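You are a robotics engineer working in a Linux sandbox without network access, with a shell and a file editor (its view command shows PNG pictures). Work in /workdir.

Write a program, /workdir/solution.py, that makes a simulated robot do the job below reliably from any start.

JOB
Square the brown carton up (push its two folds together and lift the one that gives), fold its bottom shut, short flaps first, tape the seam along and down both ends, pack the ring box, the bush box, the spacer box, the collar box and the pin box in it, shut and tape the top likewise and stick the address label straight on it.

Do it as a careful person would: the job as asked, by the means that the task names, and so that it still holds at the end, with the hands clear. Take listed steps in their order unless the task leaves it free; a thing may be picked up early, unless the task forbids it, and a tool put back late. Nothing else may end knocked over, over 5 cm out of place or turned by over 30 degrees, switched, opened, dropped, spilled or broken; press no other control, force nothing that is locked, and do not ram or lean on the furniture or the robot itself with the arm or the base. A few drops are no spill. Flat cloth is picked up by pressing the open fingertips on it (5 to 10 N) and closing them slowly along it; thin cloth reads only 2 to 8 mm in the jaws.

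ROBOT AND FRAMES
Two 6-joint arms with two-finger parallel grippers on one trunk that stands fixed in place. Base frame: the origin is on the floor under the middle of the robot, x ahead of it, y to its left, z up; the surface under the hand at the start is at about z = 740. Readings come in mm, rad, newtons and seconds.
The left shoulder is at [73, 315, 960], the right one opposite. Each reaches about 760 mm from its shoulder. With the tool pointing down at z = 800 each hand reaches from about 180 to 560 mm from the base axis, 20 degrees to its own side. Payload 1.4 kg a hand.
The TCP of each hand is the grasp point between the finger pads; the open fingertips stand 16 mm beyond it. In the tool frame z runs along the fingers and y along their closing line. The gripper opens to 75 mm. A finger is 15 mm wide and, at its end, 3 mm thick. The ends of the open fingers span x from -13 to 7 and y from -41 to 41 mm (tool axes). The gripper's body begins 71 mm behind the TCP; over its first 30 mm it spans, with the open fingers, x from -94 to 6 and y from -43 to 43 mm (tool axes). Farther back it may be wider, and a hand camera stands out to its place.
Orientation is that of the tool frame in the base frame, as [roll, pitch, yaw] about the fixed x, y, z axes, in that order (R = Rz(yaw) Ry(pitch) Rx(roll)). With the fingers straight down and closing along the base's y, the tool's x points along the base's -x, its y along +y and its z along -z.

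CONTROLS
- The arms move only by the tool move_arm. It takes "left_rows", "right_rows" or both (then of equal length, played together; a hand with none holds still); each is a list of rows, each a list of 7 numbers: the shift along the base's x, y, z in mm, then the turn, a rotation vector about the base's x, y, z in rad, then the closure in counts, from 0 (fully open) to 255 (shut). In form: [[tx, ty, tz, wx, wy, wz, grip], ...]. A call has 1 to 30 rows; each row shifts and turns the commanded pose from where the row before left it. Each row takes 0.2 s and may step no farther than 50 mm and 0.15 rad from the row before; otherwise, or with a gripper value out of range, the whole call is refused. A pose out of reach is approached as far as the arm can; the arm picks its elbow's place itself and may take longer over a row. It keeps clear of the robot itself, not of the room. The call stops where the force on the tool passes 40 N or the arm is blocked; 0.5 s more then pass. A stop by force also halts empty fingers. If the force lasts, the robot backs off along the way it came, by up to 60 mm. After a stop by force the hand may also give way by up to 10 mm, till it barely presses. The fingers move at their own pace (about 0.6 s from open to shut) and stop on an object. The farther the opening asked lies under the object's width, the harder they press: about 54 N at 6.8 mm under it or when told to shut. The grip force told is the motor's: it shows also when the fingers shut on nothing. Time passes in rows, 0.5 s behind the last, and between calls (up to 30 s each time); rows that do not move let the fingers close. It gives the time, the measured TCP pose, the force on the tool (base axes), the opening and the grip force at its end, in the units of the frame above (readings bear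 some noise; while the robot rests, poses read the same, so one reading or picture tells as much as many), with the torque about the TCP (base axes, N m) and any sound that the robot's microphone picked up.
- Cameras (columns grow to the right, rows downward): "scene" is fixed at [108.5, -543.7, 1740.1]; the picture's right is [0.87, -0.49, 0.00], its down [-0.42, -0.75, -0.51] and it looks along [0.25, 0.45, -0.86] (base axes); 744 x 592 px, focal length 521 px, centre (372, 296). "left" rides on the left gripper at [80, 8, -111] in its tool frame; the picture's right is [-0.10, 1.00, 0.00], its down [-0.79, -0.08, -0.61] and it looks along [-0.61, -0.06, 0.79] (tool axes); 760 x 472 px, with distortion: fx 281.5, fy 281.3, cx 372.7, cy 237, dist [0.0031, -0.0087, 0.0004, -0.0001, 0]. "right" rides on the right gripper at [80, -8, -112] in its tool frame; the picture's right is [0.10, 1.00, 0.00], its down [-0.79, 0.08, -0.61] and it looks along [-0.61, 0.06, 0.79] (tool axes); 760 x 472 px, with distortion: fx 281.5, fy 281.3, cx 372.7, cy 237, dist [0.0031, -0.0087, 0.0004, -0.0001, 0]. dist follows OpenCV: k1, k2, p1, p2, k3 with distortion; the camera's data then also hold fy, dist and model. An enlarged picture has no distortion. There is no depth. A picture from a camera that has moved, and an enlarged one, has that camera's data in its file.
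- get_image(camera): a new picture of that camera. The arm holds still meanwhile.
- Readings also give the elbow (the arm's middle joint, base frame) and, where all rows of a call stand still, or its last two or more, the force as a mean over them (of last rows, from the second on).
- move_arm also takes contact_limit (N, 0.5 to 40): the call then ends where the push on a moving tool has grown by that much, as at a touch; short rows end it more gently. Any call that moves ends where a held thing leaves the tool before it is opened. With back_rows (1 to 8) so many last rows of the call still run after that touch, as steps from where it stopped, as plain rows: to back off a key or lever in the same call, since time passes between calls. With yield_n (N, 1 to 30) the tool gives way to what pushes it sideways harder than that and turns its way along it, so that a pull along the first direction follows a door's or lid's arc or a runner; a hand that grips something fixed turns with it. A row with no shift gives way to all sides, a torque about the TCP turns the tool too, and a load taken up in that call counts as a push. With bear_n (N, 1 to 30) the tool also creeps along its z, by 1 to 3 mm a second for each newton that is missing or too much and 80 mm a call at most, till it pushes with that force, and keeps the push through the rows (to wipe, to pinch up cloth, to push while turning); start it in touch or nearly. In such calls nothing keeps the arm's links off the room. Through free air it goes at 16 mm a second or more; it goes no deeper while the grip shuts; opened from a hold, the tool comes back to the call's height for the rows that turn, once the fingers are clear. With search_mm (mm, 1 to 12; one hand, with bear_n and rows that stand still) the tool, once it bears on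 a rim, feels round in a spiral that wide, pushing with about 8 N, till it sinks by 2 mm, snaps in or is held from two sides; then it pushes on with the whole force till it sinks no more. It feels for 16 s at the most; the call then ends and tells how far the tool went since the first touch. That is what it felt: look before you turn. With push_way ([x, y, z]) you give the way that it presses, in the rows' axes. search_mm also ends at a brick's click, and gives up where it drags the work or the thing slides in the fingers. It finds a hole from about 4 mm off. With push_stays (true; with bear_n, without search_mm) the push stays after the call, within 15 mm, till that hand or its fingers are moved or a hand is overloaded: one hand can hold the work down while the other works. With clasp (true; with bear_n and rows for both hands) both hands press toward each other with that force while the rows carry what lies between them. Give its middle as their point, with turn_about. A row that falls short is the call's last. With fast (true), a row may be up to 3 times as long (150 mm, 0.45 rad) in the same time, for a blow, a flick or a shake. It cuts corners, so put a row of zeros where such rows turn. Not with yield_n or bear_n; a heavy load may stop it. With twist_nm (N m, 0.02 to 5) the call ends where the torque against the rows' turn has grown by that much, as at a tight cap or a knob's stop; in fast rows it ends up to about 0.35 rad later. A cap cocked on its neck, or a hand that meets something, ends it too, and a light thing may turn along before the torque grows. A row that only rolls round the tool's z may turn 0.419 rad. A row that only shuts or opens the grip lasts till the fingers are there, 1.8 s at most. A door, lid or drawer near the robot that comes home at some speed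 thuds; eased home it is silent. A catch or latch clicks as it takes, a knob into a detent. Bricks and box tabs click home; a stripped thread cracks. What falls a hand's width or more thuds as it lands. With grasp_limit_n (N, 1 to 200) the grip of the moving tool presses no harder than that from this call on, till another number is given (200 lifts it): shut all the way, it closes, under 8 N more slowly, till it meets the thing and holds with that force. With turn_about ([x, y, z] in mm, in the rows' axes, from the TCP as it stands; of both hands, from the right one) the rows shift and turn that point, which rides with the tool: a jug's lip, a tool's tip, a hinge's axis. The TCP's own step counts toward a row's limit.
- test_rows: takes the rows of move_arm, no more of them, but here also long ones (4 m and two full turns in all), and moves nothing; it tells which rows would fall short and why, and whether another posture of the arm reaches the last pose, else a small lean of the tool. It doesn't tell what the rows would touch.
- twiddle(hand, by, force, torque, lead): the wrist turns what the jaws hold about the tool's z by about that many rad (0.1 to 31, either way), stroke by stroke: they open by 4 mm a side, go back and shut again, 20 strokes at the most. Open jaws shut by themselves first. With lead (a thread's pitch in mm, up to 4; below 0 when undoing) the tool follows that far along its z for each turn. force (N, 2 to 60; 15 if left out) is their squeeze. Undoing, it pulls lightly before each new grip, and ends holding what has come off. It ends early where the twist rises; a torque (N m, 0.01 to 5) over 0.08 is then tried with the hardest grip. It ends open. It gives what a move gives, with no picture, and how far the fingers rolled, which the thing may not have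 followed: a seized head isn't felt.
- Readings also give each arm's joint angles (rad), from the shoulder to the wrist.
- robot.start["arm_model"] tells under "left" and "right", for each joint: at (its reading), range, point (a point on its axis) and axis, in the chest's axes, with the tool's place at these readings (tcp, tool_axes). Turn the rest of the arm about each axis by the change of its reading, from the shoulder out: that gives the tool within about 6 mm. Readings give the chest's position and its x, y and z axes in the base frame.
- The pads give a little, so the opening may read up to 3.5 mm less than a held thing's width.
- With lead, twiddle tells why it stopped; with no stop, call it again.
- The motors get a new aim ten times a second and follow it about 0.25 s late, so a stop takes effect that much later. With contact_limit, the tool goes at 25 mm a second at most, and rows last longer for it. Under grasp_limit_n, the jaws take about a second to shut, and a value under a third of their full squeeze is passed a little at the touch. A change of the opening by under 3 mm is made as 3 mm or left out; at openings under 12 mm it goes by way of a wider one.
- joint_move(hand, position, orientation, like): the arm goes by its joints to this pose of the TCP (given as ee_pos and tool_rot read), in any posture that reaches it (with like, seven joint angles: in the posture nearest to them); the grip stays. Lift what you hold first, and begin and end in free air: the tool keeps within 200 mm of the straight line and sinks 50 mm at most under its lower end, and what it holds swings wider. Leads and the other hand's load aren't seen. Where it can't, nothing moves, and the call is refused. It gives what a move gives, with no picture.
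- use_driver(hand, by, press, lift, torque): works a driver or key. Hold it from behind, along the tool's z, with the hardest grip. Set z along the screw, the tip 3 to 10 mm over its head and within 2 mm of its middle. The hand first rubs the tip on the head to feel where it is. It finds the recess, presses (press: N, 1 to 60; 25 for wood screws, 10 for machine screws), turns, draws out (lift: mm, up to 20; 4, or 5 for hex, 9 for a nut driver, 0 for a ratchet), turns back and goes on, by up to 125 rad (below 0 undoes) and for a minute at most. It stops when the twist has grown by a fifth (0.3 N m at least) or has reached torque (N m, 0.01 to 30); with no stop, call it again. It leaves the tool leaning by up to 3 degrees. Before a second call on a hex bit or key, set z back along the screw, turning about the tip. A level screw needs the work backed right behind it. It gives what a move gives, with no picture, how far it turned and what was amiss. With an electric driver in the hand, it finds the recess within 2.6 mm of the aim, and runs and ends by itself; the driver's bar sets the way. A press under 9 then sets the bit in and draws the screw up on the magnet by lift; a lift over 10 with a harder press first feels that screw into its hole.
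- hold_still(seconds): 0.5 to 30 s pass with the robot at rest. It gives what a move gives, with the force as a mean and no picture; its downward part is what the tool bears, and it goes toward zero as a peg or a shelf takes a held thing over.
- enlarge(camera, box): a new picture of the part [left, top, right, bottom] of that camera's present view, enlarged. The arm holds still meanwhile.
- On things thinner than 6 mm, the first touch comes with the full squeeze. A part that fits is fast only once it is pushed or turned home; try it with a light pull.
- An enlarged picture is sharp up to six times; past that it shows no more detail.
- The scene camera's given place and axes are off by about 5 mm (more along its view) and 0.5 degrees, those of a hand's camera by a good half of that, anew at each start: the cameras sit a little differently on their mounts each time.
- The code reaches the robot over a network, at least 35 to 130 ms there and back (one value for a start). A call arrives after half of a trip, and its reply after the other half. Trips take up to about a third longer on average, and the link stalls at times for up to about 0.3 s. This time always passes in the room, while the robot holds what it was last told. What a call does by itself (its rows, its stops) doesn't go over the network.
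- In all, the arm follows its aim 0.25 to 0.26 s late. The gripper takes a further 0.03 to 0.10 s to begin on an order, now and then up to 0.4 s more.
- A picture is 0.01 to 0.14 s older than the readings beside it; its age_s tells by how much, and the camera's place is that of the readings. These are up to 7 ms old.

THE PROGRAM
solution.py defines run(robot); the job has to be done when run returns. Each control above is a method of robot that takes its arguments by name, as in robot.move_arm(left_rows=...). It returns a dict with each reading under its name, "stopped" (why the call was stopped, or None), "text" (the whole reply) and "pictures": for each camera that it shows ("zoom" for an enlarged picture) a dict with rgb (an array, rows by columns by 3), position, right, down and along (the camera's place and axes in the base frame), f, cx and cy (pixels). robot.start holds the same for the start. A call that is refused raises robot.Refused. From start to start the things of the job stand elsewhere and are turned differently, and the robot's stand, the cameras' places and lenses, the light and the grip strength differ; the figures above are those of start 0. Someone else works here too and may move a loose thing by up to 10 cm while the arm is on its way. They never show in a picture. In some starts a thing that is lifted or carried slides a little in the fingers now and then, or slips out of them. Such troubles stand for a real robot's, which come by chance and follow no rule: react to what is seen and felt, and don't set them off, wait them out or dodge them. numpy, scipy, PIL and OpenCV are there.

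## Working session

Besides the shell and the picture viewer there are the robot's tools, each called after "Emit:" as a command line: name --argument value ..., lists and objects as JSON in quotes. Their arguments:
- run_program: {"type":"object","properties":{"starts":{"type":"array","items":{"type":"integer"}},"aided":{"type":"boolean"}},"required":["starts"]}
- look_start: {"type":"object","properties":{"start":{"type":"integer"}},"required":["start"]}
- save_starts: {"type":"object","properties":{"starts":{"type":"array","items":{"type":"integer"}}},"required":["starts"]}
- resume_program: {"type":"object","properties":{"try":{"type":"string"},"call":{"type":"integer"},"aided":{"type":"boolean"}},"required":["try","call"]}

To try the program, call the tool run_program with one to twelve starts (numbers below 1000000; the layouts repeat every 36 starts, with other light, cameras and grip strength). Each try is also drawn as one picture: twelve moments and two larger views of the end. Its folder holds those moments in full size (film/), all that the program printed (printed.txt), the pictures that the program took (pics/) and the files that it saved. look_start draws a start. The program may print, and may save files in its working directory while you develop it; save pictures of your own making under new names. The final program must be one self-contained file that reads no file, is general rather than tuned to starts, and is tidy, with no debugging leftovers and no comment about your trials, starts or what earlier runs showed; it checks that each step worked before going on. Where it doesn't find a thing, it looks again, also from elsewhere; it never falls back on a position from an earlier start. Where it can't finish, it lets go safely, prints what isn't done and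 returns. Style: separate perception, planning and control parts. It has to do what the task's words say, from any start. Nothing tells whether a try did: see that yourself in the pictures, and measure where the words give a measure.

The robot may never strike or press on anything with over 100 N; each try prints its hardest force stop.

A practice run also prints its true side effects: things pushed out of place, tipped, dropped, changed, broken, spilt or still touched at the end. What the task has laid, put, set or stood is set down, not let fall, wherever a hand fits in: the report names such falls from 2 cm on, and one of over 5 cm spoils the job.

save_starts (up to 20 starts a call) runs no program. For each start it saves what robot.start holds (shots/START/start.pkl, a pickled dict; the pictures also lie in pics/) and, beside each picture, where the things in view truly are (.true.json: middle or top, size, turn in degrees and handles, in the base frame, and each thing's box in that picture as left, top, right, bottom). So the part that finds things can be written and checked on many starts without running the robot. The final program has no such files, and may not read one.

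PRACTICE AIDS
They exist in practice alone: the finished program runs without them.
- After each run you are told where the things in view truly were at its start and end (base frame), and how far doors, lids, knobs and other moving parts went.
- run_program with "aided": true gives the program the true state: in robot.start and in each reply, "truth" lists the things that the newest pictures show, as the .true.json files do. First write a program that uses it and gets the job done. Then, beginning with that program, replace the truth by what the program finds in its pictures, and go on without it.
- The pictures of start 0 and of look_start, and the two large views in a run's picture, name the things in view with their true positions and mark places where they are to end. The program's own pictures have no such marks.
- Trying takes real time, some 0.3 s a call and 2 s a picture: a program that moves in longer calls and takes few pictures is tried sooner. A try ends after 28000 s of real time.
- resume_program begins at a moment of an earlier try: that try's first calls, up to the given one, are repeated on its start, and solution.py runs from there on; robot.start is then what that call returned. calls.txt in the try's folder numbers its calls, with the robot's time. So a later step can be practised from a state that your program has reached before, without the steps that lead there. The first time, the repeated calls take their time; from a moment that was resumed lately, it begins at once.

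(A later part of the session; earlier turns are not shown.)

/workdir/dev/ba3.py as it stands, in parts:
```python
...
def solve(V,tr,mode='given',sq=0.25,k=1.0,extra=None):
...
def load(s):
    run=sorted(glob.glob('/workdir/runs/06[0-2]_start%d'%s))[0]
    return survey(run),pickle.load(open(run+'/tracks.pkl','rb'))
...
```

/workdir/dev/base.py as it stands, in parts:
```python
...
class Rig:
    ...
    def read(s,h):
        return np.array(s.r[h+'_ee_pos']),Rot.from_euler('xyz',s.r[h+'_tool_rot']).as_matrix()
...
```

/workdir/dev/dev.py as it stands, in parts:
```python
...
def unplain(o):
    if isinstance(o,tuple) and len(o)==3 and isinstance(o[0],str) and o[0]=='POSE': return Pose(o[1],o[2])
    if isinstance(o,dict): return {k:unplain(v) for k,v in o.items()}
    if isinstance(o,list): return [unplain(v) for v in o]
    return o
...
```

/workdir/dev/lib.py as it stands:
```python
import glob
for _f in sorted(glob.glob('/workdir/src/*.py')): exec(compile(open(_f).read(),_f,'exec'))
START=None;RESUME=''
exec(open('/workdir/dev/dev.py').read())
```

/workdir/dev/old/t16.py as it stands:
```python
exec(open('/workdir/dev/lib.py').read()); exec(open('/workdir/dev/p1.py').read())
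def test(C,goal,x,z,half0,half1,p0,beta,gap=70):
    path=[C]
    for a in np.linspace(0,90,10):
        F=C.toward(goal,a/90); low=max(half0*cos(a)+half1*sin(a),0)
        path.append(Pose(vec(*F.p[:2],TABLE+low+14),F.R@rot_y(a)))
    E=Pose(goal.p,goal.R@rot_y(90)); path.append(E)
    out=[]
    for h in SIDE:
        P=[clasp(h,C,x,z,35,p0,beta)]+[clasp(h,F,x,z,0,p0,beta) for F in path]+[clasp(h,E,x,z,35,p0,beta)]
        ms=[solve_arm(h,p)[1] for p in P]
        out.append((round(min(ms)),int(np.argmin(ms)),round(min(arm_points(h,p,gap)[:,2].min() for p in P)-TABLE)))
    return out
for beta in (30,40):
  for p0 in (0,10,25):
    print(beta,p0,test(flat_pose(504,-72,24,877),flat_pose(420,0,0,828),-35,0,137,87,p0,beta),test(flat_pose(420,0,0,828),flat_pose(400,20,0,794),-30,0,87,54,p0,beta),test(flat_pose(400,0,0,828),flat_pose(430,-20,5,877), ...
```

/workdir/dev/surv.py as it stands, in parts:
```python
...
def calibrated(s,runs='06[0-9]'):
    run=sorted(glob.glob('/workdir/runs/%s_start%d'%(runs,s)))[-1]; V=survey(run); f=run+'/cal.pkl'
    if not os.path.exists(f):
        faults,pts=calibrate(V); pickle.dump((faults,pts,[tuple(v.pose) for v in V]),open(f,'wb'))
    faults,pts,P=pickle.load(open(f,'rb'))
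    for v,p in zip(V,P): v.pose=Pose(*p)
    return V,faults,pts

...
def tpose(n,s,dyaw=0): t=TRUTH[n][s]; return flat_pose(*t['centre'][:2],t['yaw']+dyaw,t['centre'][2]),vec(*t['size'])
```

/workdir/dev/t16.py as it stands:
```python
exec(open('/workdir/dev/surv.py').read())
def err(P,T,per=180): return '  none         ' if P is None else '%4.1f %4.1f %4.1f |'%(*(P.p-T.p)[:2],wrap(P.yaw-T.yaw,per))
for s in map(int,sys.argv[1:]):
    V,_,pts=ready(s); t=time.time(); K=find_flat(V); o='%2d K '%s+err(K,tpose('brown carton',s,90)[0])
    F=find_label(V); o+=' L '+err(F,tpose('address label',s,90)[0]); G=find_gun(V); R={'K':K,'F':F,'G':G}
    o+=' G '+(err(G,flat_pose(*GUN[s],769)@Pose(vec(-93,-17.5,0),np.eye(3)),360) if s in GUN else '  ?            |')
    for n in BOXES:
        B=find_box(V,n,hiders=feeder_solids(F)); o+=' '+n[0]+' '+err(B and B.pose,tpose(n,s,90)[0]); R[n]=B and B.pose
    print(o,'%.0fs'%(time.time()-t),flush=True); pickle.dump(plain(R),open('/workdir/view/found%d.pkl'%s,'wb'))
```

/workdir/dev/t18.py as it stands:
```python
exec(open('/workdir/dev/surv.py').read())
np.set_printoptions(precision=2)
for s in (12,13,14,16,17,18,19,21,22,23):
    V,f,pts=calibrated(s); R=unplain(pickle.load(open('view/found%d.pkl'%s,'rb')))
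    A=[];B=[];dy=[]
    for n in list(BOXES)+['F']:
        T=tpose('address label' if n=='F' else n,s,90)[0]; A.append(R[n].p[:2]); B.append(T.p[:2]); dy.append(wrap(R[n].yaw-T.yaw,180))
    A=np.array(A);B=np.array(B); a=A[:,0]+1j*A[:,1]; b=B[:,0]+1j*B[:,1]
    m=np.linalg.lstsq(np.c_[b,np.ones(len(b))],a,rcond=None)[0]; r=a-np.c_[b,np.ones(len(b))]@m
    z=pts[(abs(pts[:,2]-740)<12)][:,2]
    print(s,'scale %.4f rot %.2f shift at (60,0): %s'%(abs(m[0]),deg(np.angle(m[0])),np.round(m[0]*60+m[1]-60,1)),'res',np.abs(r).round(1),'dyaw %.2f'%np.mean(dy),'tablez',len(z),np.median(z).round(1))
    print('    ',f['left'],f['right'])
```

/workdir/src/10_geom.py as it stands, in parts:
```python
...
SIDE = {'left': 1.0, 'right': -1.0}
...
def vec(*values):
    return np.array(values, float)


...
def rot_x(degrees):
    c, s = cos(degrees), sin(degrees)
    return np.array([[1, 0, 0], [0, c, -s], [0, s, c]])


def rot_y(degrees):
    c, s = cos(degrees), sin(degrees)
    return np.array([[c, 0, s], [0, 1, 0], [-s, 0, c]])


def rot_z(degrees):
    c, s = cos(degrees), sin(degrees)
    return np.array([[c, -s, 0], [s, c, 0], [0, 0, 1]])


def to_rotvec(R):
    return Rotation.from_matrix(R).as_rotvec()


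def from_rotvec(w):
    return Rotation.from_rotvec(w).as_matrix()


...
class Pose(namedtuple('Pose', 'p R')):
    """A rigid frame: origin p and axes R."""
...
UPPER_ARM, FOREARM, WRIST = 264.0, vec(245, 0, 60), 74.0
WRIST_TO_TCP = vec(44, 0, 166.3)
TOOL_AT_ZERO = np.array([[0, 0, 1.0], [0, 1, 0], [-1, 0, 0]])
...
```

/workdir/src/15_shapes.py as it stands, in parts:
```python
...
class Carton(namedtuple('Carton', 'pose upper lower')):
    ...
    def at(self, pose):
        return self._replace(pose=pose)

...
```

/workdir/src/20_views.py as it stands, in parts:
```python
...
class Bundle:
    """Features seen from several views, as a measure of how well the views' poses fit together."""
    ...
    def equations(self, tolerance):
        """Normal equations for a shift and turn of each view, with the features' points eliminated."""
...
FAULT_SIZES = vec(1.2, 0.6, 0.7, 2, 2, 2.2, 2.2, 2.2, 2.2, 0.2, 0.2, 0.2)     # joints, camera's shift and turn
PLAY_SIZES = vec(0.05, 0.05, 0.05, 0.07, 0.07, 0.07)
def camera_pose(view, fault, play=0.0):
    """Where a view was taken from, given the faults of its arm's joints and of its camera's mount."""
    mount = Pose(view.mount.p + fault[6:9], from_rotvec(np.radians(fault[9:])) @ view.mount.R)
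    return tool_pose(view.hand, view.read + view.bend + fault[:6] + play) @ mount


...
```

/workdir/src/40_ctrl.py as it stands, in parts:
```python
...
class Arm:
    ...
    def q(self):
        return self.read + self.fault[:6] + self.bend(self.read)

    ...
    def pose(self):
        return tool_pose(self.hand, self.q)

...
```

```bash
cd /workdir; cat > dev/t19.py <<'E'
exec(open('/workdir/dev/surv.py').read())
np.set_printoptions(precision=2)
# linearised evidence with extra per-hand parameters and ground control
def links_x(hand,q,e):
    s=SIDE[hand]; q=q+e['gain']*(q-vec(0,0,90,45,90,0))/57.3
    B=Pose(vec(60,300*s,852)+e['base'],from_rotvec(np.radians(np.r_[e['tilt'],0])))
    R=rot_z(-s*q[0])@rot_x(e['tw'][0]); upper=B@Pose(vec(0,0,108)+(20+e['len'][0])*R[:,0]+e['side'][0]*R[:,1],R@rot_y(q[1]))
    fore=Pose(upper.at(0,0,UPPER_ARM+e['len'][1]),upper.R@rot_x(e['tw'][1])@rot_y(q[2]-90))
    link=Pose(fore.at(FOREARM+(e['len'][2],0,0)),fore.R@rot_x(e['tw'][2])@rot_y(q[3]))
    wrist=Pose(link.at(WRIST+e['len'][3],0,0),link.R@rot_x(e['tw'][3])@rot_z(s*(q[4]-90)))
    R=wrist.R@rot_y(e['tw'][4])@rot_x(-s*q[5])@TOOL_AT_ZERO
    return Pose(wrist.p+R@WRIST_TO_TCP,R)
EX={'base':3,'tilt':2,'len':4,'side':1,'gain':6,'tw':5}
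def zero(): return {k:np.zeros(n) for k,n in EX.items()}
D=[]
for s in (12,13,14,16,17,18,19,21,22,23):
    V,f,pts=calibrated(s); B=Bundle(V)
    for tol in (3,1,.7,.7): N,g=B.equations(tol)
    n=len(V); cols={}; 
    def tw(a,b): return np.r_[a.p-b.p,to_rotvec(a.R@b.R.T)]
    base=np.concatenate([tw(camera_pose(v,f[v.hand]),v.pose) for v in V])
    for h in SIDE:
        cols[h,'f']=np.vstack([np.array([tw(camera_pose(v,f[v.hand]+1e-3*e),camera_pose(v,f[v.hand]))*1e3*(v.hand==h) for e in np.eye(12)]).T for v in V])
        for k,m in EX.items():
            C=[]
            for j in range(m):
                e=zero(); e[k][j]=1e-3
                C.append(np.concatenate([tw(links_x(v.hand,v.read,e)@v.mount,links_x(v.hand,v.read,zero())@v.mount)*1e3*(v.hand==h) for v in V]))
            cols[h,k]=np.array(C).T
    play=np.zeros((6*n,6*n))
    for i,v in enumerate(V): play[6*i:6*i+6,6*i:6*i+6]=cols[v.hand,'f'][6*i:6*i+6,:6]
    R=unplain(pickle.load(open('view/found%d.pkl'%s,'rb'))); A=[];T=[]
    for nme in list(BOXES):
        A.append(R[nme].p); T.append(tpose(nme,s,90)[0].p)
    D.append(dict(s=s,N=N,g=g,base=base,cols=cols,play=play,f=f,A=np.array(A),T=np.array(T),P=[v.pose.p for v in V]))
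pickle.dump(D,open('dev/t19.pkl','wb'))
E
python3 dev/t19.py; cat > dev/t20.py <<'E'
exec(open('/workdir/dev/lib.py').read())
np.set_printoptions(precision=2)
D=pickle.load(open('dev/t19.pkl','rb'))
def evid(extra,gc,show=False):
    tot=0
    for d in D:
        n=len(d['P']); G=np.hstack([d['cols'][h,'f'] for h in SIDE]+[d['cols'][h,k] for k in extra for h in SIDE]+[d['play']])
        sig=np.concatenate([FAULT_SIZES]*2+[np.ones(d['cols'][h,k].shape[1])*extra[k] for k in extra for h in SIDE]+[PLAY_SIZES]*n)+1e-6
        x0=np.zeros(G.shape[1]); x0[:24]=np.r_[d['f']['left'],d['f']['right']]
        d0=d['base']-G@x0; H=d['N'].copy(); g=d['g']+H@d0; c=0.5*d0@H@d0+d['g']@d0
        if gc:   # common motion of the views (x,y,yaw) has to undo the error
            P=np.array(d['P']); m=d['A'].mean(0); a=(d['A']-m)@(1,1j,0); b=(d['T']-d['T'].mean(0))@(1,1j,0); rot=np.angle((b*a.conj()).sum()); sh=d['T'].mean(0)-m
            C=np.zeros((3,6*n))
            for i in range(n):
                r=m-P[i]; C[0,6*i]=1; C[0,6*i+4]=r[2]; C[0,6*i+5]=-r[1]; C[1,6*i+1]=1; C[1,6*i+5]=r[0]; C[1,6*i+3]=-r[2]; C[2,6*i+5]=1
            C/=n; W=np.diag(vec(1,1,0.002)**-2); e=C@d0-vec(sh[0],sh[1],rot); H+=C.T@W@C; g=g+C.T@W@e; c+=0.5*e@W@e
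        N=G.T@H@G+np.diag(1/sig**2); x=-np.linalg.solve(N,G.T@g)
        tot+=c+0.5*g@G@x+0.5*np.linalg.slogdet(N)[1]+np.log(sig).sum()
        if show: print(d['s'],x[[0,12]],x[24:-6*n])
    return tot
for ex in ({},{'base':2},{'base':vec(10,2,2)},{'base':8},{'tilt':.2},{'tilt':.5},{'len':1},{'len':3},{'len':vec(8,0,0,0)},{'side':2},{'gain':.3},{'gain':1},{'tw':.2}):
    print(ex,'%.0f %.0f'%(evid(ex,0),evid(ex,1)))
E
python3 dev/t20.py
```

```text
{} 1633 2304
{'base': 2} 1616 1807
{'base': array([10.,  2.,  2.])} 1613 1672
{'base': 8} 1627 1692
{'tilt': 0.2} 1595 2242
{'tilt': 0.5} 1604 2206
{'len': 1} 1614 2185
{'len': 3} 1622 2157
{'len': array([8., 0., 0., 0.])} 1656 2210
{'side': 2} 1653 2314
{'gain': 0.3} 1690 2194
{'gain': 1} 1812 2305
{'tw': 0.2} 1703 2358
```

```bash
cd /workdir; sed -i '/^for ex in/,$d' dev/t20.py; cat >> dev/t20.py <<'E'
for ex in ({'base':vec(10,2,2),'tilt':.25},{'base':vec(10,4,2),'tilt':.25},{'base':vec(10,2,4),'tilt':.25},{'base':vec(10,1,1),'tilt':.25},{'base':vec(10,2,2),'tilt':.25,'len':1},{'base':vec(10,2,2),'tilt':vec(.1,.3)},{'base':vec(10,2,2),'tilt':vec(.3,.1)},{'base':vec(10,2,2),'len':1.5}):
    print(ex,'%.0f %.0f'%(evid(ex,0),evid(ex,1)))
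evid({'base':vec(10,3,3),'tilt':.25},1,True)
E
python3 dev/t20.py
```

```text
{'base': array([10.,  2.,  2.]), 'tilt': 0.25} 1590 1649
{'base': array([10.,  4.,  2.]), 'tilt': 0.25} 1593 1652
{'base': array([10.,  2.,  4.]), 'tilt': 0.25} 1592 1651
{'base': array([10.,  1.,  1.]), 'tilt': 0.25} 1590 1651
{'base': array([10.,  2.,  2.]), 'tilt': 0.25, 'len': 1} 1581 1641
{'base': array([10.,  2.,  2.]), 'tilt': array([0.1, 0.3])} 1587 1646
{'base': array([10.,  2.,  2.]), 'tilt': array([0.3, 0.1])} 1597 1656
{'base': array([10.,  2.,  2.]), 'len': 1.5} 1596 1657
12 [-0.49 -0.03] [ 9.77 -0.39 -0.91 -0.34  0.1   0.9   0.09 -0.39 -0.04  0.35]
13 [ 0.2  -0.53] [ 9.46  0.01 -0.2  11.08  1.39  0.19  0.02  0.03  0.05 -0.09]
14 [-0.27  0.33] [12.66  2.01 -2.33 -0.41 -0.57  2.32  0.03  0.1   0.15 -0.19]
16 [-0.04  0.32] [11.99 -0.35 -1.76 -3.28  3.1   1.76  0.12  0.08 -0.   -0.08]
17 [0.28 0.15] [ -8.36  -3.37   0.09 -12.04  -2.55  -0.1   -0.1   -0.05   0.02   0.05]
18 [0.13 0.99] [ 9.25 -1.38 -0.44 13.58  0.64  0.44  0.04 -0.05 -0.07  0.02]
19 [-0.09 -0.22] [ 3.24  1.33  0.07 11.8  -0.26 -0.08  0.13 -0.01 -0.11 -0.02]
21 [-0.7  -0.18] [ 11.05   2.24  -0.41 -10.99   1.82   0.41   0.25  -0.24  -0.17   0.23]
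22 [-0.43  1.43] [18.59  4.01 -1.79 -0.98  2.66  1.79  0.08 -0.08  0.1   0.07]
23 [0.49 0.75] [ 3.76 -1.07  1.84 11.94  3.01 -1.85  0.   -0.15 -0.12  0.11]
```

```bash
cd /workdir; python3 dev/t16.py 6; sed -i 's/for s in (12,13,14,16,17,18,19,21,22,23)/for s in map(int,sys.argv[1:])/' dev/t18.py; python3 dev/t18.py 6; cat dev/e9.py dev/e10.py
```

```text
 6 K -12.1 -2.3  0.0 | L -13.6 -2.1 -1.5 | G -10.3  0.4 -1.2 | r -8.3 -1.4 -0.4 | b -4.9 -2.2 -0.1 | s -4.2 -0.5 -0.6 | c -7.5 -1.9 -1.6 | p -6.5  0.1  0.9 | 12s
6 scale 0.9955 rot 0.01 shift at (60,0): (-5.7-0.6j) res [0.5 2.2 3.2 0.4 1.7 5.2] dyaw -0.55 tablez 113 737.0
     [ 0.21  0.49 -0.12 -0.25 -0.52 -1.67  1.12 -1.98 -1.29 -0.1   0.22  0.05] [-0.18  0.51 -0.08 -0.31 -0.13 -3.11 -3.15  1.32  4.16  0.16  0.18 -0.05]
def stop_pose(K,y,z=-1.0): return K@placed((0,y,z),rot_x(-48)@DOWN,(0,3,16))
def straddle(K,th,gap,dy=0,dz=0):
    lean=np.interp(th,[8,25,80,135],[25,40,38,22])
    return K@placed((0,-120-170*cos(th)+dy+gap*cos(lean),7.4+170*sin(th)+dz),rot_x(lean)@DOWN,(0,gap/2,16))
def dragto(g,M,K,G):
    def T(K,z): return {'left':K@placed((0,70,z),rot_y(-12)@DOWN,TIP),'right':K@placed((0,-200,z),rot_y(-12)@DOWN,TIP)}
    g.jaws(left=0,right=0); M.move(**T(K,40)); M.move(50,**T(K,14))
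    P={h:pressing(-5*UP) for h in SIDE}
    M.move(40,push=P,rest=1,**T(K,9)); M.move(80,push=P,**T(G,9)); M.move(60,**T(G,50)); g.zoom(K.at(0,-80,0),300)
def where(g,K): 
    l=K.local(g['left'].pose.at(0,3,16)); r=K.local(g['right'].pose.at(0,g['right'].opening/2,16)); print('   tips',l,r,'span %.1f'%(l[1]-r[1])); return l,r
def crack(g,M,K):
    gap=16; g.jaws(left=0,right=gap)
    def P(F,up=0,dl=2.5): return {'left':pressing(K.R@vec(0,-F,-dl-max(up,0))),'right':pressing(K.R@vec(0,F,up))}
    M.move(left=stop_pose(K,146,30),right=straddle(K,2,gap,-7,30)); 
    M.move(50,left=stop_pose(K,146,4),right=straddle(K,2,gap,-7,6)); g.settle(*SIDE)
    M.move(30,push=P(0,-2,2),rest=1,left=stop_pose(K,144),right=straddle(K,2,gap,-7,-1)); where(g,K)
    M.move(35,push=P(0,-2,2),left=stop_pose(K,106),right=straddle(K,2,gap,12,-1)); l,r=where(g,K)
    K=K.shifted(K.R[:,1]*(l[1]-121))
    M.move(30,push=P(8,-2),rest=2,left=stop_pose(K,121),right=straddle(K,2,gap,0,-1)); l,r=where(g,K)
    M.move(40,push=P(12,1),left=stop_pose(K,121),right=straddle(K,9,gap,0,-1)); l,r=where(g,K)
    for F in (17,23):
        M.move(40,push=P(F,F/12),rest=2,left=stop_pose(K,121),right=straddle(K,10,gap,0,-1)); l,r=where(g,K)
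    M.move(40,push=P(7,.6),rest=1,left=stop_pose(K,121),right=straddle(K,12,gap,0,-1)); l,r=where(g,K)
    M.move(60,push=P(5.5,0),left=stop_pose(K,121),right=[straddle(K,t,gap,0,-1) for t in (20,30,40)]); l,r=where(g,K); g.see(K.at(0,-80,60))
    return K
def overbend(g,M,K,top):
    def P(F,up=0,dl=2.5): return {'left':pressing(K.R@vec(0,-F,-dl)),'right':pressing(K.R@vec(0,F,up))}
    gap=26; g['right'].grip=closure(gap)
    M.move(70,push=P(5,-1),left=stop_pose(K,121),right=[straddle(K,t,gap,0,-1) for t in np.linspace(45,90,7)]); where(g,K); g.see(K.at(0,-80,60))
    M.move(50,push=P(4.5,-3),left=stop_pose(K,122),right=[straddle(K,t,gap,0,-1) for t in np.linspace(95,108,3)]); where(g,K); g.see(K.at(0,-80,60))
    for ts in (np.linspace(110,122,4),np.linspace(125,top,4)):
        M.move(40,push={'right':pressing(K.R@vec(0,2,-7))},left=[stop_pose(K,122+max(0,78*math.tan(rad(t-90))-24),3) for t in ts],right=[straddle(K,t,gap,0,-1) for t in ts]); where(g,K); g.see(K.at(0,-40,60))
    g.mark('bent')
    M.move(60,left=stop_pose(K,210,30),right=[straddle(K,t,gap,-2,2) for t in np.linspace(top-5,95,5)]); where(g,K); g.see(K.at(0,-40,60))
    M.move(60,right=[straddle(K,85,gap,-10,15),straddle(K,80,gap,-40,45)]); g.see(K.at(0,-40,60)); g.call('hold_still',seconds=5); g.see(K.at(0,-40,60))
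@guarded
def run(g):
    W=TW(g); M=Mover(g,W); G=flat_pose(400,15,0)
    dragto(g,M,flat_frame(g),G); g.mark('dragged')
    K=crack(g,M,flat_frame(g)); g.mem['K']=K; g.mark('cracked')
    if opened(g)>20: overbend(g,M,K,138)
def stop_pose(K,y,z=-1.0): return K@placed((0,y,z),rot_x(-48)@DOWN,(0,3,16))
def straddle(K,th,gap,dy=0,dz=0):
    lean=np.interp(th,[8,25,80,135],[25,40,38,22])
    return K@placed((0,-120-170*cos(th)+dy+gap*cos(lean),7.4+170*sin(th)+dz),rot_x(lean)@DOWN,(0,gap/2,16))
def dragto(g,M,K,G):
    def T(K,z): return {'left':K@placed((0,70,z),rot_y(-12)@DOWN,TIP),'right':K@placed((0,-200,z),rot_y(-12)@DOWN,TIP)}
    g.jaws(left=0,right=0); M.move(**T(K,40)); M.move(50,**T(K,14))
    P={h:pressing(-5*UP) for h in SIDE}
    M.move(40,push=P,rest=1,**T(K,9)); M.move(80,push=P,**T(G,9)); M.move(60,**T(G,50)); g.zoom(K.at(0,-80,0),300)
def where(g,K): 
    l=K.local(g['left'].pose.at(0,3,16)); r=K.local(g['right'].pose.at(0,g['right'].opening/2,16)); print('   tips',l,r,'span %.1f'%(l[1]-r[1])); return l,r
def crack(g,M,K):
    gap=16; g.jaws(left=0,right=gap)
    def P(F,up=0,dl=2.5): return {'left':pressing(K.R@vec(0,-F,-dl-max(up,0))),'right':pressing(K.R@vec(0,F,up))}
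    M.move(left=stop_pose(K,146,30),right=straddle(K,2,gap,-7,30)); 
    M.move(50,left=stop_pose(K,146,4),right=straddle(K,2,gap,-7,6)); g.settle(*SIDE)
    M.move(30,push=P(0,-2,2),rest=1,left=stop_pose(K,144),right=straddle(K,2,gap,-7,-1)); where(g,K)
    M.move(35,push=P(0,-2,2),left=stop_pose(K,106),right=straddle(K,2,gap,12,-1)); l,r=where(g,K)
    K=K.shifted(K.R[:,1]*(l[1]-121))
    M.move(30,push=P(8,-2),rest=2,left=stop_pose(K,121),right=straddle(K,2,gap,0,-1)); l,r=where(g,K)
    M.move(40,push=P(12,1),left=stop_pose(K,121),right=straddle(K,9,gap,0,-1)); l,r=where(g,K)
    for F in (17,23):
        M.move(40,push=P(F,F/12),rest=2,left=stop_pose(K,121),right=straddle(K,10,gap,0,-1)); l,r=where(g,K)
    M.move(40,push=P(7,.6),rest=1,left=stop_pose(K,121),right=straddle(K,12,gap,0,-1)); l,r=where(g,K)
    M.move(60,push=P(5.5,0),left=stop_pose(K,121),right=[straddle(K,t,gap,0,-1) for t in (20,30,40)]); l,r=where(g,K); g.see(K.at(0,-80,60))
    return K
def overbend(g,M,K,top):
    def P(F,up=0,dl=2.5): return {'left':pressing(K.R@vec(0,-F,-dl)),'right':pressing(K.R@vec(0,F,up))}
    gap=26; g['right'].grip=closure(gap)
    M.move(70,push=P(5,-1),left=stop_pose(K,121),right=[straddle(K,t,gap,0,-1) for t in np.linspace(45,90,7)]); where(g,K); g.see(K.at(0,-80,60))
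    M.move(50,push=P(4.5,-3),left=stop_pose(K,122),right=[straddle(K,t,gap,0,-1) for t in np.linspace(95,108,3)]); where(g,K); g.see(K.at(0,-80,60))
    for ts in (np.linspace(110,122,4),np.linspace(125,top,4)):
        M.move(40,push={'right':pressing(K.R@vec(0,2,-7))},left=[stop_pose(K,122+max(0,78*math.tan(rad(t-90))-24),3) for t in ts],right=[straddle(K,t,gap,0,-1) for t in ts]); where(g,K); g.see(K.at(0,-40,60))
    g.mark('bent')
    M.move(60,left=stop_pose(K,210,30),right=[straddle(K,t,gap,-2,2) for t in np.linspace(top-5,95,5)]); where(g,K); g.see(K.at(0,-40,60))
    M.move(60,right=[straddle(K,85,gap,-10,15),straddle(K,80,gap,-40,45)]); g.see(K.at(0,-40,60)); g.call('hold_still',seconds=5); g.see(K.at(0,-40,60))
@guarded
def run(g):
    W=TW(g); M=Mover(g,W); K=flat_frame(g); gap=26
    g.call('hold_still',seconds=8)
    M.move(60,left=stop_pose(K,210,30),right=[straddle(K,t,gap,-2,2) for t in np.linspace(130,100,5)]); where(g,K)
    M.move(60,right=[straddle(K,90,gap,-10,20),straddle(K,85,gap,-40,45)]); g.see(K.at(0,-40,60)); g.call('hold_still',seconds=25); g.see(K.at(0,-40,60))
```

```bash
cd /workdir; cat dev/old/p1.py dev/old/p2.py; for e in e28 e29 e30 e40 e41 e42; do echo "#### $e"; cat dev/old/$e.py; done
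```

```text
GUN_W=4.0; GUN_COM=vec(100,15,0)
def hold_gun(g,Gp): g['right'].load=(GUN_W,Gp.inverse().at(GUN_COM)) if Gp else None
def pick_gun(g,G,Gp):
    P=G@Gp; g.jaws(right=50); g.swing(right=P.shifted(0,0,110)); g.move(80,right=P.shifted(0,0,25)); g.settle('right'); g.move(50,right=P); g.settle('right'); g.jaws(3,right=0); hold_gun(g,Gp)
    g.move(80,right=P.shifted(0,0,110))
def put_gun(g,G,Gp):
    P=G@Gp; g.swing(right=P.shifted(0,0,110)); g.move(70,right=P.shifted(0,0,-1)); hold_gun(g,None); g.move(right=P); g.jaws(3,right=50); g.move(right=P.shifted(0,0,130))
def body(g):
    # centre of the walls from the truth of opposite walls
    T=g.T; a,b=vec(*T['brown carton']['centre']),vec(*T['brown carton back wall']['centre']); return (a+b)/2
def clasp(h,C,x,z,out=0,p0=25,beta=30):
    s=SIDE[h]; m=vec(cos(p0),0,-sin(p0))
    return C@placed((x,s*(124+out),z),axes(cos(beta)*vec(0,-s,0)+sin(beta)*m,-m),(5,0,16))
def tip_over(g,C,goal,x,z,half0,half1,gap=70):
    # C: level frame at the walls' centre; goal: level frame at the centre afterwards
    g.jaws(left=gap,right=gap)
    both=lambda C,out=0:{h:clasp(h,C,x,z,out) for h in SIDE}
    for h in SIDE: check(g,h,both(C,30)[h],gap)
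    g.swing(**both(C.shifted(0,0,70),50)); g.move(**both(C,30)); g.move(60,**both(C,6)); g.settle(*SIDE)
    sq={h:(lambda pose,s=s:wrench(pose,C.R@vec(0,-9*s,0.6),(5,0,16))) for h,s in SIDE.items()}
    g.move(30,push=sq,rest=2,**both(C,-1)); g.see(C.p)
    path=[]
    for a in np.linspace(0,90,10):
        F=C.toward(goal,a/90); low=max(half0*cos(a)+half1*sin(a),0)
        path.append(Pose(vec(*F.p[:2],TABLE+low+14),F.R@rot_y(a)))
    g.move(90,25,push=sq,**{h:[both(F)[h] for F in path] for h in SIDE}); g.see(C.p)
    E=Pose(goal.p,goal.R@rot_y(90))
    g.move(30,push=sq,**both(E)); g.see(C.p)
    g.move(30,rest=1,**both(E,2)); g.move(80,**both(E,35)); g.see(C.p)
    g.move(**both(E.shifted(0,0,60),70))
def margin(h,poses): return min(solve_arm(h,p)[1] for p in poses)
def short_tip(h,S,a,out=0):
    # S: level frame at the height of the short flaps' hinges
    s=SIDE[h]; t=np.interp(a,[0,110,172],[55,42,2]); n=4.5+out; r=np.interp(a,[0,90,120,160],[62,54,54,62])
    p=(0,s*(120-r*sin(a)+n*cos(a)),r*cos(a)+n*sin(a))
    R=rot_y(-np.interp(a,[0,100],[18,0]))@axes((0,-s*sin(t),-cos(t)),(0,s,0))
    return S@placed(p,R,(np.interp(a,[0,90,150],[-6,3,6]),0,16))
def flap_push(S,s,full=2.8):
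    def f(pose):
        p=S.local(pose.at(TIP)); a=deg(math.atan2(120-s*p[1],p[2]))
        return wrench(pose,S.R@vec(0,-s*cos(a),-sin(a))*full*np.clip(a/60,0,1),TIP)
    return f
def fold_shorts(g,S,tops=(150,)):
    both=lambda a,**k:{h:short_tip(h,S,a,**k) for h in SIDE}
    push={h:flap_push(S,s) for h,s in SIDE.items()}
    g.jaws(left=0,right=0); g.swing(**both(0,out=35)); g.move(60,**both(0,out=6)); g.settle(*SIDE)
    a0=0
    for top in tops:
        g.move(70,push=push,**{h:[both(a)[h] for a in np.linspace(a0,top,12)] for h in SIDE}); g.see(S.p,200); a0=75
        g.move(70,**{h:[both(a)[h] for a in np.linspace(top,a0,8)] for h in SIDE}); g.see(S.p,200)
    g.move(70,**{h:both(a0)[h].shifted(0,SIDE[h]*70,50) for h in SIDE}); g.see(S.p,200)
def long_tip(h,S,k,a,r=68,out=0,y=16):
    # k=-1 near flap, +1 far flap
    s=SIDE[h]; n=4.5+out+(np.interp(a,[0,40],[11,0]) if k>0 else 2)
    p=(k*(85-r*sin(a)+n*cos(a)),s*y,4+r*cos(a)+n*sin(a))
    lean=np.interp(a,[0,90],[25,0]) if k<0 else np.interp(a,[0,40],[12,0])*-1
    z=rot_y(k*lean)@vec(0,-s*sin(50),-cos(50))
    return S@placed(p,axes(z,(0,s,0)),(3,0,16))
def fold_longs(g,S,ks,top=92):
    both=lambda a,**k:{h:long_tip(h,S,ks[h],a,**k) for h in SIDE}
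    g.swing(**{h:p.shifted(0,SIDE[h]*30,60) for h,p in both(0,out=25).items()}); g.move(80,**both(0,out=15)); g.settle(*SIDE)
    for a0,a1 in ((0,45),(45,top)):
        g.move(70,**{h:[both(a)[h] for a in np.linspace(a0,a1,5)] for h in SIDE}); g.see(S.p,200)
    g.move(70,**{h:[both(a)[h] for a in np.linspace(top,20,6)]+[both(20)[h].shifted(0,SIDE[h]*90,50)] for h in SIDE}); g.see(S.p,200)
def long_push(S,k,full=4.5):
    def f(pose):
        p=S.local(pose.at(TIP)); a=deg(math.atan2(85-k*p[0],p[2]-4))-4
        return wrench(pose,S.R@vec(-k*cos(a),0,-sin(a))*full*np.clip((a+5)/25,0,1),TIP)
    return f
def shift_carton(g,C,goal,p0=50,gap=70,z=0):
    g.jaws(left=gap,right=gap)
    both=lambda C,out=0:{h:clasp(h,C,0,z,out,p0) for h in SIDE}
    g.swing(**both(C,50)); g.move(60,**both(C,6)); g.settle(*SIDE)
    sq=lambda C:{h:(lambda pose,s=s:wrench(pose,C.R@vec(0,-9*s,0.6),(5,0,16))) for h,s in SIDE.items()}
    g.move(30,push=sq(C),rest=2,**both(C,-1))
    path=[C.shifted(0,0,15)]+[C.toward(goal,t).shifted(0,0,15) for t in (.5,1)]+[goal]
    g.move(80,25,push=sq(C.toward(goal,.5)),**{h:[both(F)[h] for F in path] for h in SIDE})
    g.move(30,rest=1,**both(goal,2)); g.move(80,**both(goal,50)); g.see(goal.p)
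def hold_pose(S,u,z,t=48):
    # S: x along the seam toward the left, origin on the shut flaps
    return S@placed((u,0,z),axes((-sin(t),0,-cos(t)),(1,0,0)),(3,0,16))
def hold_flaps(g,S,u=70,F=10):
    g.jaws(left=72); g.swing(left=hold_pose(S,u+30,120)); g.move(80,left=hold_pose(S,u,66)); g.settle('left'); g.see(S.p,200)
    for z,f,gap in ((25,5,72),(5,9,60),(0,F,36)):
        g['left'].grip=closure(gap)
        g.move(50,push={'left':lambda p:wrench(p,vec(0,0,-f),TIP)},rest=1,left=hold_pose(S,u,z)); g.see(S.p,200)
        print('hold',S.local(g['left'].pose.at(3,0,16)),g['left'].opening)
def gpush(Gp,S,Fu,Fz):
    r=Gp.inverse().at(ROLLER)
    return {'right':lambda p:wrench(p,S.R@vec(Fu,0,Fz),r)}
def roller(g,S,Gp):
    G=g['right'].pose@Gp.inverse(); L=S.inverse()@G
    return np.r_[L.at(ROLLER),deg(math.atan2(-L.R[0,0],-L.R[2,0]))]
def tapes(g): print('   tape',{k:{a:b for a,b in v.items() if a not in('box','name')} for k,v in g.T.items() if 'tape' in k})
def centre(g):
    t=g.T['brown carton']; Y=flat_pose(*t['centre'][:2],t['yaw']+90,t['centre'][2]); return Y@Pose(vec(87,0,0),np.eye(3))
from scipy.spatial import cKDTree
GUNP=np.vstack([shell((-60,-10,-18),(65,10,18)),shell((180,-45,-29),(247,0,29)),shell((65,-30,-29),(180,0,-25))]+[ring((131,26,z),r,20) for z in(-25,0,25) for r in (54,30)])
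def apart(PL,PR,Gp,gap=40):
    return cKDTree(np.vstack([(PR@Gp.inverse()).at(GUNP),arm_points('right',PR,20)])).query(arm_points('left',PL,gap))[0].min()
UPPER=shell((-32,-34,-30),(32,34,295),32.0)
def whole(h,P,gap):
    up=arm_links(h,solve_arm(h,P)[0])[0]; return np.vstack([arm_points(h,P,gap),up.at(UPPER)])
def apart(PL,PR,Gp,gap=20):
    A=whole('left',PL,gap); return int(cKDTree(whole('right',PR,20)).query(A)[0].min()),int(cKDTree((PR@Gp.inverse()).at(GUNP)).query(A)[0].min())
def back(S,z): return placed(S.at(55,30,z),rot_z(-33)@rot_y(-46)@DOWN@rot_z(-42),TIP)
def inspect_left(g,S,Gp):
    q1=solve_arm('left',back(S,50))[0]
    g.move(60,left=back(S,50),right=gun_at(S,160,-45,88)@Gp)
    for q in ((q1[0]-5,18,68,45,85,40),(-45,18,68,45,85,40)): g.swing(left=tool_pose('left',vec(*q)))
    g.move(right=[gun_at(S,200,30,70)@Gp,gun_at(S,150,130,30)@Gp,gun_at(S,-100,100,0)@Gp])
    g.swing(left=look_pose(S.at(124,0,-30),S.at(290,0,50))); g.shot('left')
def tumble(C,goal,half0,half1):
    path=[C]
    for a in np.linspace(0,90,10):
        F=C.toward(goal,a/90); path.append(Pose(vec(*F.p[:2],TABLE+half0*cos(a)+half1*sin(a)+12),F.R@rot_y(a)))
    return path+[Pose(goal.p,goal.R@rot_y(90))]
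def best_clasp(h,path,x,z,gap=70):
    best=None
    for p0 in range(10,75,5):
        for beta in (20,25,30,35,40,45,50):
            P=[clasp(h,path[0],x,z,35,p0,beta)]+[clasp(h,F,x,z,0,p0,beta) for F in path]+[clasp(h,path[-1],x,z,35,p0,beta)]
            m=min(margin(h,P),min(p.at(hand_points(gap))[:,2].min() for p in P[-3:]+P[:2])-TABLE)
            if best is None or m>best[0]: best=(m,p0,beta)
    return best
def carry(g,path,x,z,gap=70,F=9):
    B={h:best_clasp(h,path,x,z) for h in SIDE}; print('clasp',B)
    g.jaws(left=gap,right=gap)
    both=lambda C,out=0:{h:clasp(h,C,x,z,out,*B[h][1:]) for h in SIDE}
    C,E=path[0],path[-1]
    for h in SIDE: check(g,h,both(C,30)[h],gap)
    g.swing(**both(C.shifted(0,0,50),45)); g.move(**both(C,30)); g.move(60,**both(C,6)); g.settle(*SIDE)
    def sq(h):
        R0=clasp(h,ORIGIN,x,z,0,*B[h][1:]).R
        return lambda pose: wrench(pose,pose.R@R0.T@vec(0,-F*SIDE[h],0)+0.6*UP,(5,0,16))
    push={h:sq(h) for h in SIDE}
    g.move(30,push=push,rest=2,**both(C,-1))
    g.move(90,25,push=push,**{h:[both(F)[h] for F in path[1:-1]] for h in SIDE}); g.see(E.p)
    g.move(30,push=push,**both(E))
    g.move(30,rest=1,**both(E,2)); g.move(80,**both(E,35)); g.see(E.p)
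def spread_tip(h,S,a,r=64,inn=0):
    s=SIDE[h]; t=np.interp(a,[0,130],[22,38]); n=3+inn
    p=(0,s*(120+r*sin(a)-n*cos(a)),r*cos(a)+n*sin(a))
    return S@placed(p,axes((0,-s*sin(t),-cos(t)),(0,s,0)),(3,0,16))
def spread_push(S,s,full=2.8):
    def f(pose):
        p=S.local(pose.at(TIP)); a=deg(math.atan2(s*p[1]-120,p[2]))
        return wrench(pose,S.R@vec(0,s*cos(a),-sin(a))*full*np.clip(a/60,0,1),TIP)
    return f
SLOTS={'ring':(28,75,0),'bush':(30,0,0),'spacer':(-33,76,0),'collar':(-31,2,0),'pin':(22,6,34)}
def box_pose(g,n):
    t=g.T[n+' box']; return flat_pose(*t['centre'][:2],t['yaw']+90,t['foot_top_z'][1]),t['size']
def pack(g,n,S):
    h='right' if n=='pin' else 'left'; s=SIDE[h]
    B,size=box_pose(g,n)
    Gs=[Pose(B.at(0,0,-3),B.R@rot_z(a)@DOWN) for a in (0,180)]
    P=max(Gs,key=lambda P:margin(h,[P,P.shifted(0,0,80)])); print(n,margin(h,[P,P.shifted(0,0,80)]))
    g[h].grip=OPEN; g.swing(**{h:P.shifted(0,0,110)}); g.move(100,**{h:P.shifted(0,0,30)}); g.settle(h); g.move(60,**{h:P}); g.jaws(3,**{h:0}); print('gap',g[h].opening)
    g[h].load=(1.5,vec(0,0,12)); g.move(100,**{h:P.shifted(0,0,110)})
    g.call('hold_still',seconds=0.5); print('F',g[h].force)
    w,u,z=SLOTS[n]; R=axes(-UP,(0,s,0)); at=lambda w,u,z:S@Pose(vec(w,u,z),R)
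    zt=748-839+z+size[2]-3
    g.swing(**{h:at(0,s*230,95)}); g.move(**{h:[at(0,s*150,92),at(w*.4,u,55)]}); g.settle(h); g.move(80,**{h:[at(w*.5,u,15),at(w,u,zt+45)]}); g.settle(h)
    g.move(50,**{h:at(w,u,zt)}); print('down',S.local(g[h].pose.p),zt,g[h].force); g[h].load=None
    g.jaws(2,**{h:size[0]+7}); g.move(80,**{h:[at(w,u,zt+25),at(w*.4,u,20),at(0,s*150,80),at(0,s*230,90)]}); g.see(S.p,220)
    t=g.T[n+' box']; print(n,S.local(t['centre']),t['yaw'],t['tilt'])
def short_tip(h,S,a,out=0,w=0):
    s=SIDE[h]; t=np.interp(a,[-90,0,110,172],[76,55,42,2]); n=4.5+out; r=np.interp(a,[-90,0,90,120,160],[70,62,54,54,62])
    p=(w,s*(120-r*sin(a)+n*cos(a)),r*cos(a)+n*sin(a))
    R=rot_y(-np.interp(a,[0,100],[18,0]))@axes((0,-s*sin(t),-cos(t)),(0,s,0))
    return S@placed(p,R,(np.interp(a,[0,90,150],[-6,3,6]),0,16))
def flap_push(S,s,full=2.8,a0=0):
    def f(pose):
        p=S.local(pose.at(TIP)); a=deg(math.atan2(120-s*p[1],p[2])); a+=360*(a<-130)
        return wrench(pose,S.R@vec(0,-s*cos(a),-sin(a))*full*np.clip((a-a0)/60,0,1),TIP)
    return f
def seam(g,top):
    t=g.T['brown carton']; Y=flat_pose(*t['centre'][:2],t['yaw']+90,top); sgn=1 if top<900 else -1
    return Y@Pose(vec(-87*sgn,0,0),rot_z(90))
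#### e28
@guarded
def run(g):
    g.say=False
    S=flat_pose(413,10,0,923)
    both=lambda a,**k:{h:short_tip(h,S,a,**k) for h in SIDE}
    push={h:flap_push(S,s,5) for h,s in SIDE.items()}
    g.move(**both(70))
    g.move(70,push=push,**{h:[both(a)[h] for a in np.linspace(70,177,12)] for h in SIDE}); g.see(S.p,200)
    g.move(70,**{h:[both(a)[h] for a in np.linspace(177,75,8)]+[both(75)[h].shifted(0,SIDE[h]*70,50)] for h in SIDE}); g.see(S.p,200); g.mark('deep')
    # reopen the left flap with the right hand; the left hand is kept away
    g.move(left=g['left'].aim.shifted(0,130,0))
    def P(a,n=-8,r=70): return S@placed((0,120-r*sin(a)+n*cos(a),r*cos(a)+n*sin(a)),rot_y(-15)@axes((0,sin(50),-cos(50)),(0,-1,0)),TIP)
    g.move(right=[P(100,-12,105).shifted(0,-20,60),P(100,-12,105)]); g.move(50,right=P(100,-14,76))
    for a in (45,):
        g.move(60,right=[P(b,-6,74) for b in np.linspace(100,0,8)]); g.see(S.p,200)
        g.move(60,right=g['right'].aim.shifted(0,-40,60)); g.see(S.p,200)
#### e29
@guarded
def run(g):
    g.say=False
    S=flat_pose(413,13,0,923); ks={'left':1,'right':-1}
    both=lambda a,**k:{h:long_tip(h,S,ks[h],a,**k) for h in SIDE}
    push={h:long_push(S,ks[h],5) for h in SIDE}
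    for a0,a1 in ((0,30),(30,55),(55,80),(80,93)):
        g.move(70,push=push,**{h:[both(a)[h] for a in np.linspace(a0,a1,5)] for h in SIDE}); g.see(S.p,200)
        for h in SIDE: print(h,g[h].pose.p-g[h].aim.p,g[h].force,g[h].miss)
    g.mark('longs down')
#### e30
@guarded
def run(g):
    g.say=False
    S=flat_pose(417,12,2,923); ks={'left':1,'right':-1}
    both=lambda a,**k:{h:long_tip(h,S,ks[h],a,**k) for h in SIDE}
    g.move(50,push={h:long_push(S,ks[h],6.5) for h in SIDE},**both(95)); g.see(S.p,200)
    g.move(70,**{h:[both(a)[h] for a in np.linspace(90,30,6)]+[both(30)[h].shifted(0,SIDE[h]*90,50)] for h in SIDE}); g.see(S.p,200); g.mark('creased')
    shift_carton(g,flat_pose(417,12,2,877),flat_pose(435,-35,20,877)); g.mark('shifted')
    g.move(left=g['left'].aim.shifted(0,40,90),right=g['right'].aim.shifted(0,-40,90))
    g.see(vec(380,-300,770)); G=gun_pose(g); Gp=grasp(45,1); pick_gun(g,G,Gp); g.see(G.p); showgun(g); g.mark('gun')
    g.see(vec(435,-35,900)); t=g.T['brown carton inside top']; print(t)
    S=flat_pose(t['centre'][0],t['centre'][1],t['yaw']+180,931); g.mem['S']=S
    hold_flaps(g,S); g.mark('held')
#### e40
@guarded
def run(g):
    g.say=False
    S=flat_pose(399,22,-1,839)
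    both=lambda a,**k:{h:spread_tip(h,S,a,**k) for h in SIDE}
    push={h:spread_push(S,s,3.5) for h,s in SIDE.items()}
    g.move(**{h:g[h].aim.shifted(0,30*s,60) for h,s in SIDE.items()})
    g.jaws(left=0,right=0); g.swing(**both(0,r=120,inn=-40)); g.move(**both(0,r=115,inn=35)); g.move(60,**both(0,r=70,inn=32)); g.settle(*SIDE); g.see(S.p,220)
    g.move(60,**both(0,r=72,inn=0)); a0=0
    for top in (60,100,130):
        g.move(70,push=push,**{h:[both(a,r=np.interp(a,[0,40],[74,64]))[h] for a in np.linspace(a0,top,10)] for h in SIDE}); g.see(S.p,220); a0=20
        g.move(70,**{h:[both(a)[h] for a in np.linspace(top,a0,8)] for h in SIDE}); g.see(S.p,220)
    g.mark('spread')
#### e41
@guarded
def run(g):
    g.say=False
    S=flat_pose(410,25,-2,839)
    g.move(**{h:g[h].aim.shifted(0,90*s,40) for h,s in SIDE.items()})
    for n in SLOTS:
        pack(g,n,S); g.mark(n)
        t=g.T['brown carton inside']; S=flat_pose(t['top'][0],t['top'][1]-3,t['yaw']+90,839)
#### e42
@guarded
def run(g):
    g.say=False
    S=flat_pose(400,22,-3,839); W={'left':28,'right':0}
    both=lambda a,**k:{h:short_tip(h,S,a,w=W[h]*np.clip(a/60,0,1),**k) for h in SIDE}
    for h in SIDE: print(h,[round(solve_arm(h,both(a)[h])[1]) for a in range(-90,180,30)]); check(g,h,both(-90)[h],0)
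    g.jaws(left=0,right=0); g.swing(**{h:p.shifted(0,SIDE[h]*45,60) for h,p in both(-90).items()}); g.move(80,**{h:[p.shifted(0,SIDE[h]*40,0),p] for h,p in both(-90).items()}); g.see(S.p,260)
    push={h:flap_push(S,s,3,-70) for h,s in SIDE.items()}
    for a0,a1 in ((-90,-45),(-45,0),(0,97)):
        g.move(70,push=push,**{h:[both(a)[h] for a in np.linspace(a0,a1,7)] for h in SIDE}); g.see(S.p,260)
    h='right'
    g.move(70,push={h:flap_push(S,-1,5)},right=[both(a)[h] for a in np.linspace(97,177,8)]); g.see(S.p,200)
    g.move(70,right=[both(a)[h] for a in np.linspace(177,75,8)]+[both(75)[h].shifted(0,-70,50)]); g.see(S.p,200); g.mark('shorts')
    ks={'left':1,'right':-1}; long=lambda h,a,**k:long_tip(h,S,ks[h],a,**k)
    g.move(right=[g[h].aim.shifted(0,-60,0),long(h,0,out=30).shifted(0,-130,10),long(h,0,out=20)]); g.settle(h); g.see(S.p,200)
    g.move(70,push={h:long_push(S,-1,4)},right=[long(h,a) for a in np.linspace(0,42,6)]); g.see(S.p,200); g.mark('locked')
    h='left'; a=g[h].aim
    g.move(80,left=[a.shifted(0,15,12),a.shifted(0,110,45)]); g.see(S.p,200)
    g.move(left=[long(h,0,out=30).shifted(0,135,10),long(h,0,out=20)]); g.settle(h); g.see(S.p,200)
    g.move(70,push={h:long_push(S,1,4)},left=[long(h,a) for a in np.linspace(0,42,6)]); g.see(S.p,200)
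    g.move(70,push={h:long_push(S,ks[h],6) for h in SIDE},rest=1,**{h:[long(h,a) for a in np.linspace(42,95,6)] for h in SIDE}); g.see(S.p,200)
    g.move(70,**{h:[long(h,a) for a in np.linspace(90,30,6)]+[long(h,30).shifted(0,SIDE[h]*90,50)] for h in SIDE}); g.see(S.p,200); g.mark('creased')
```

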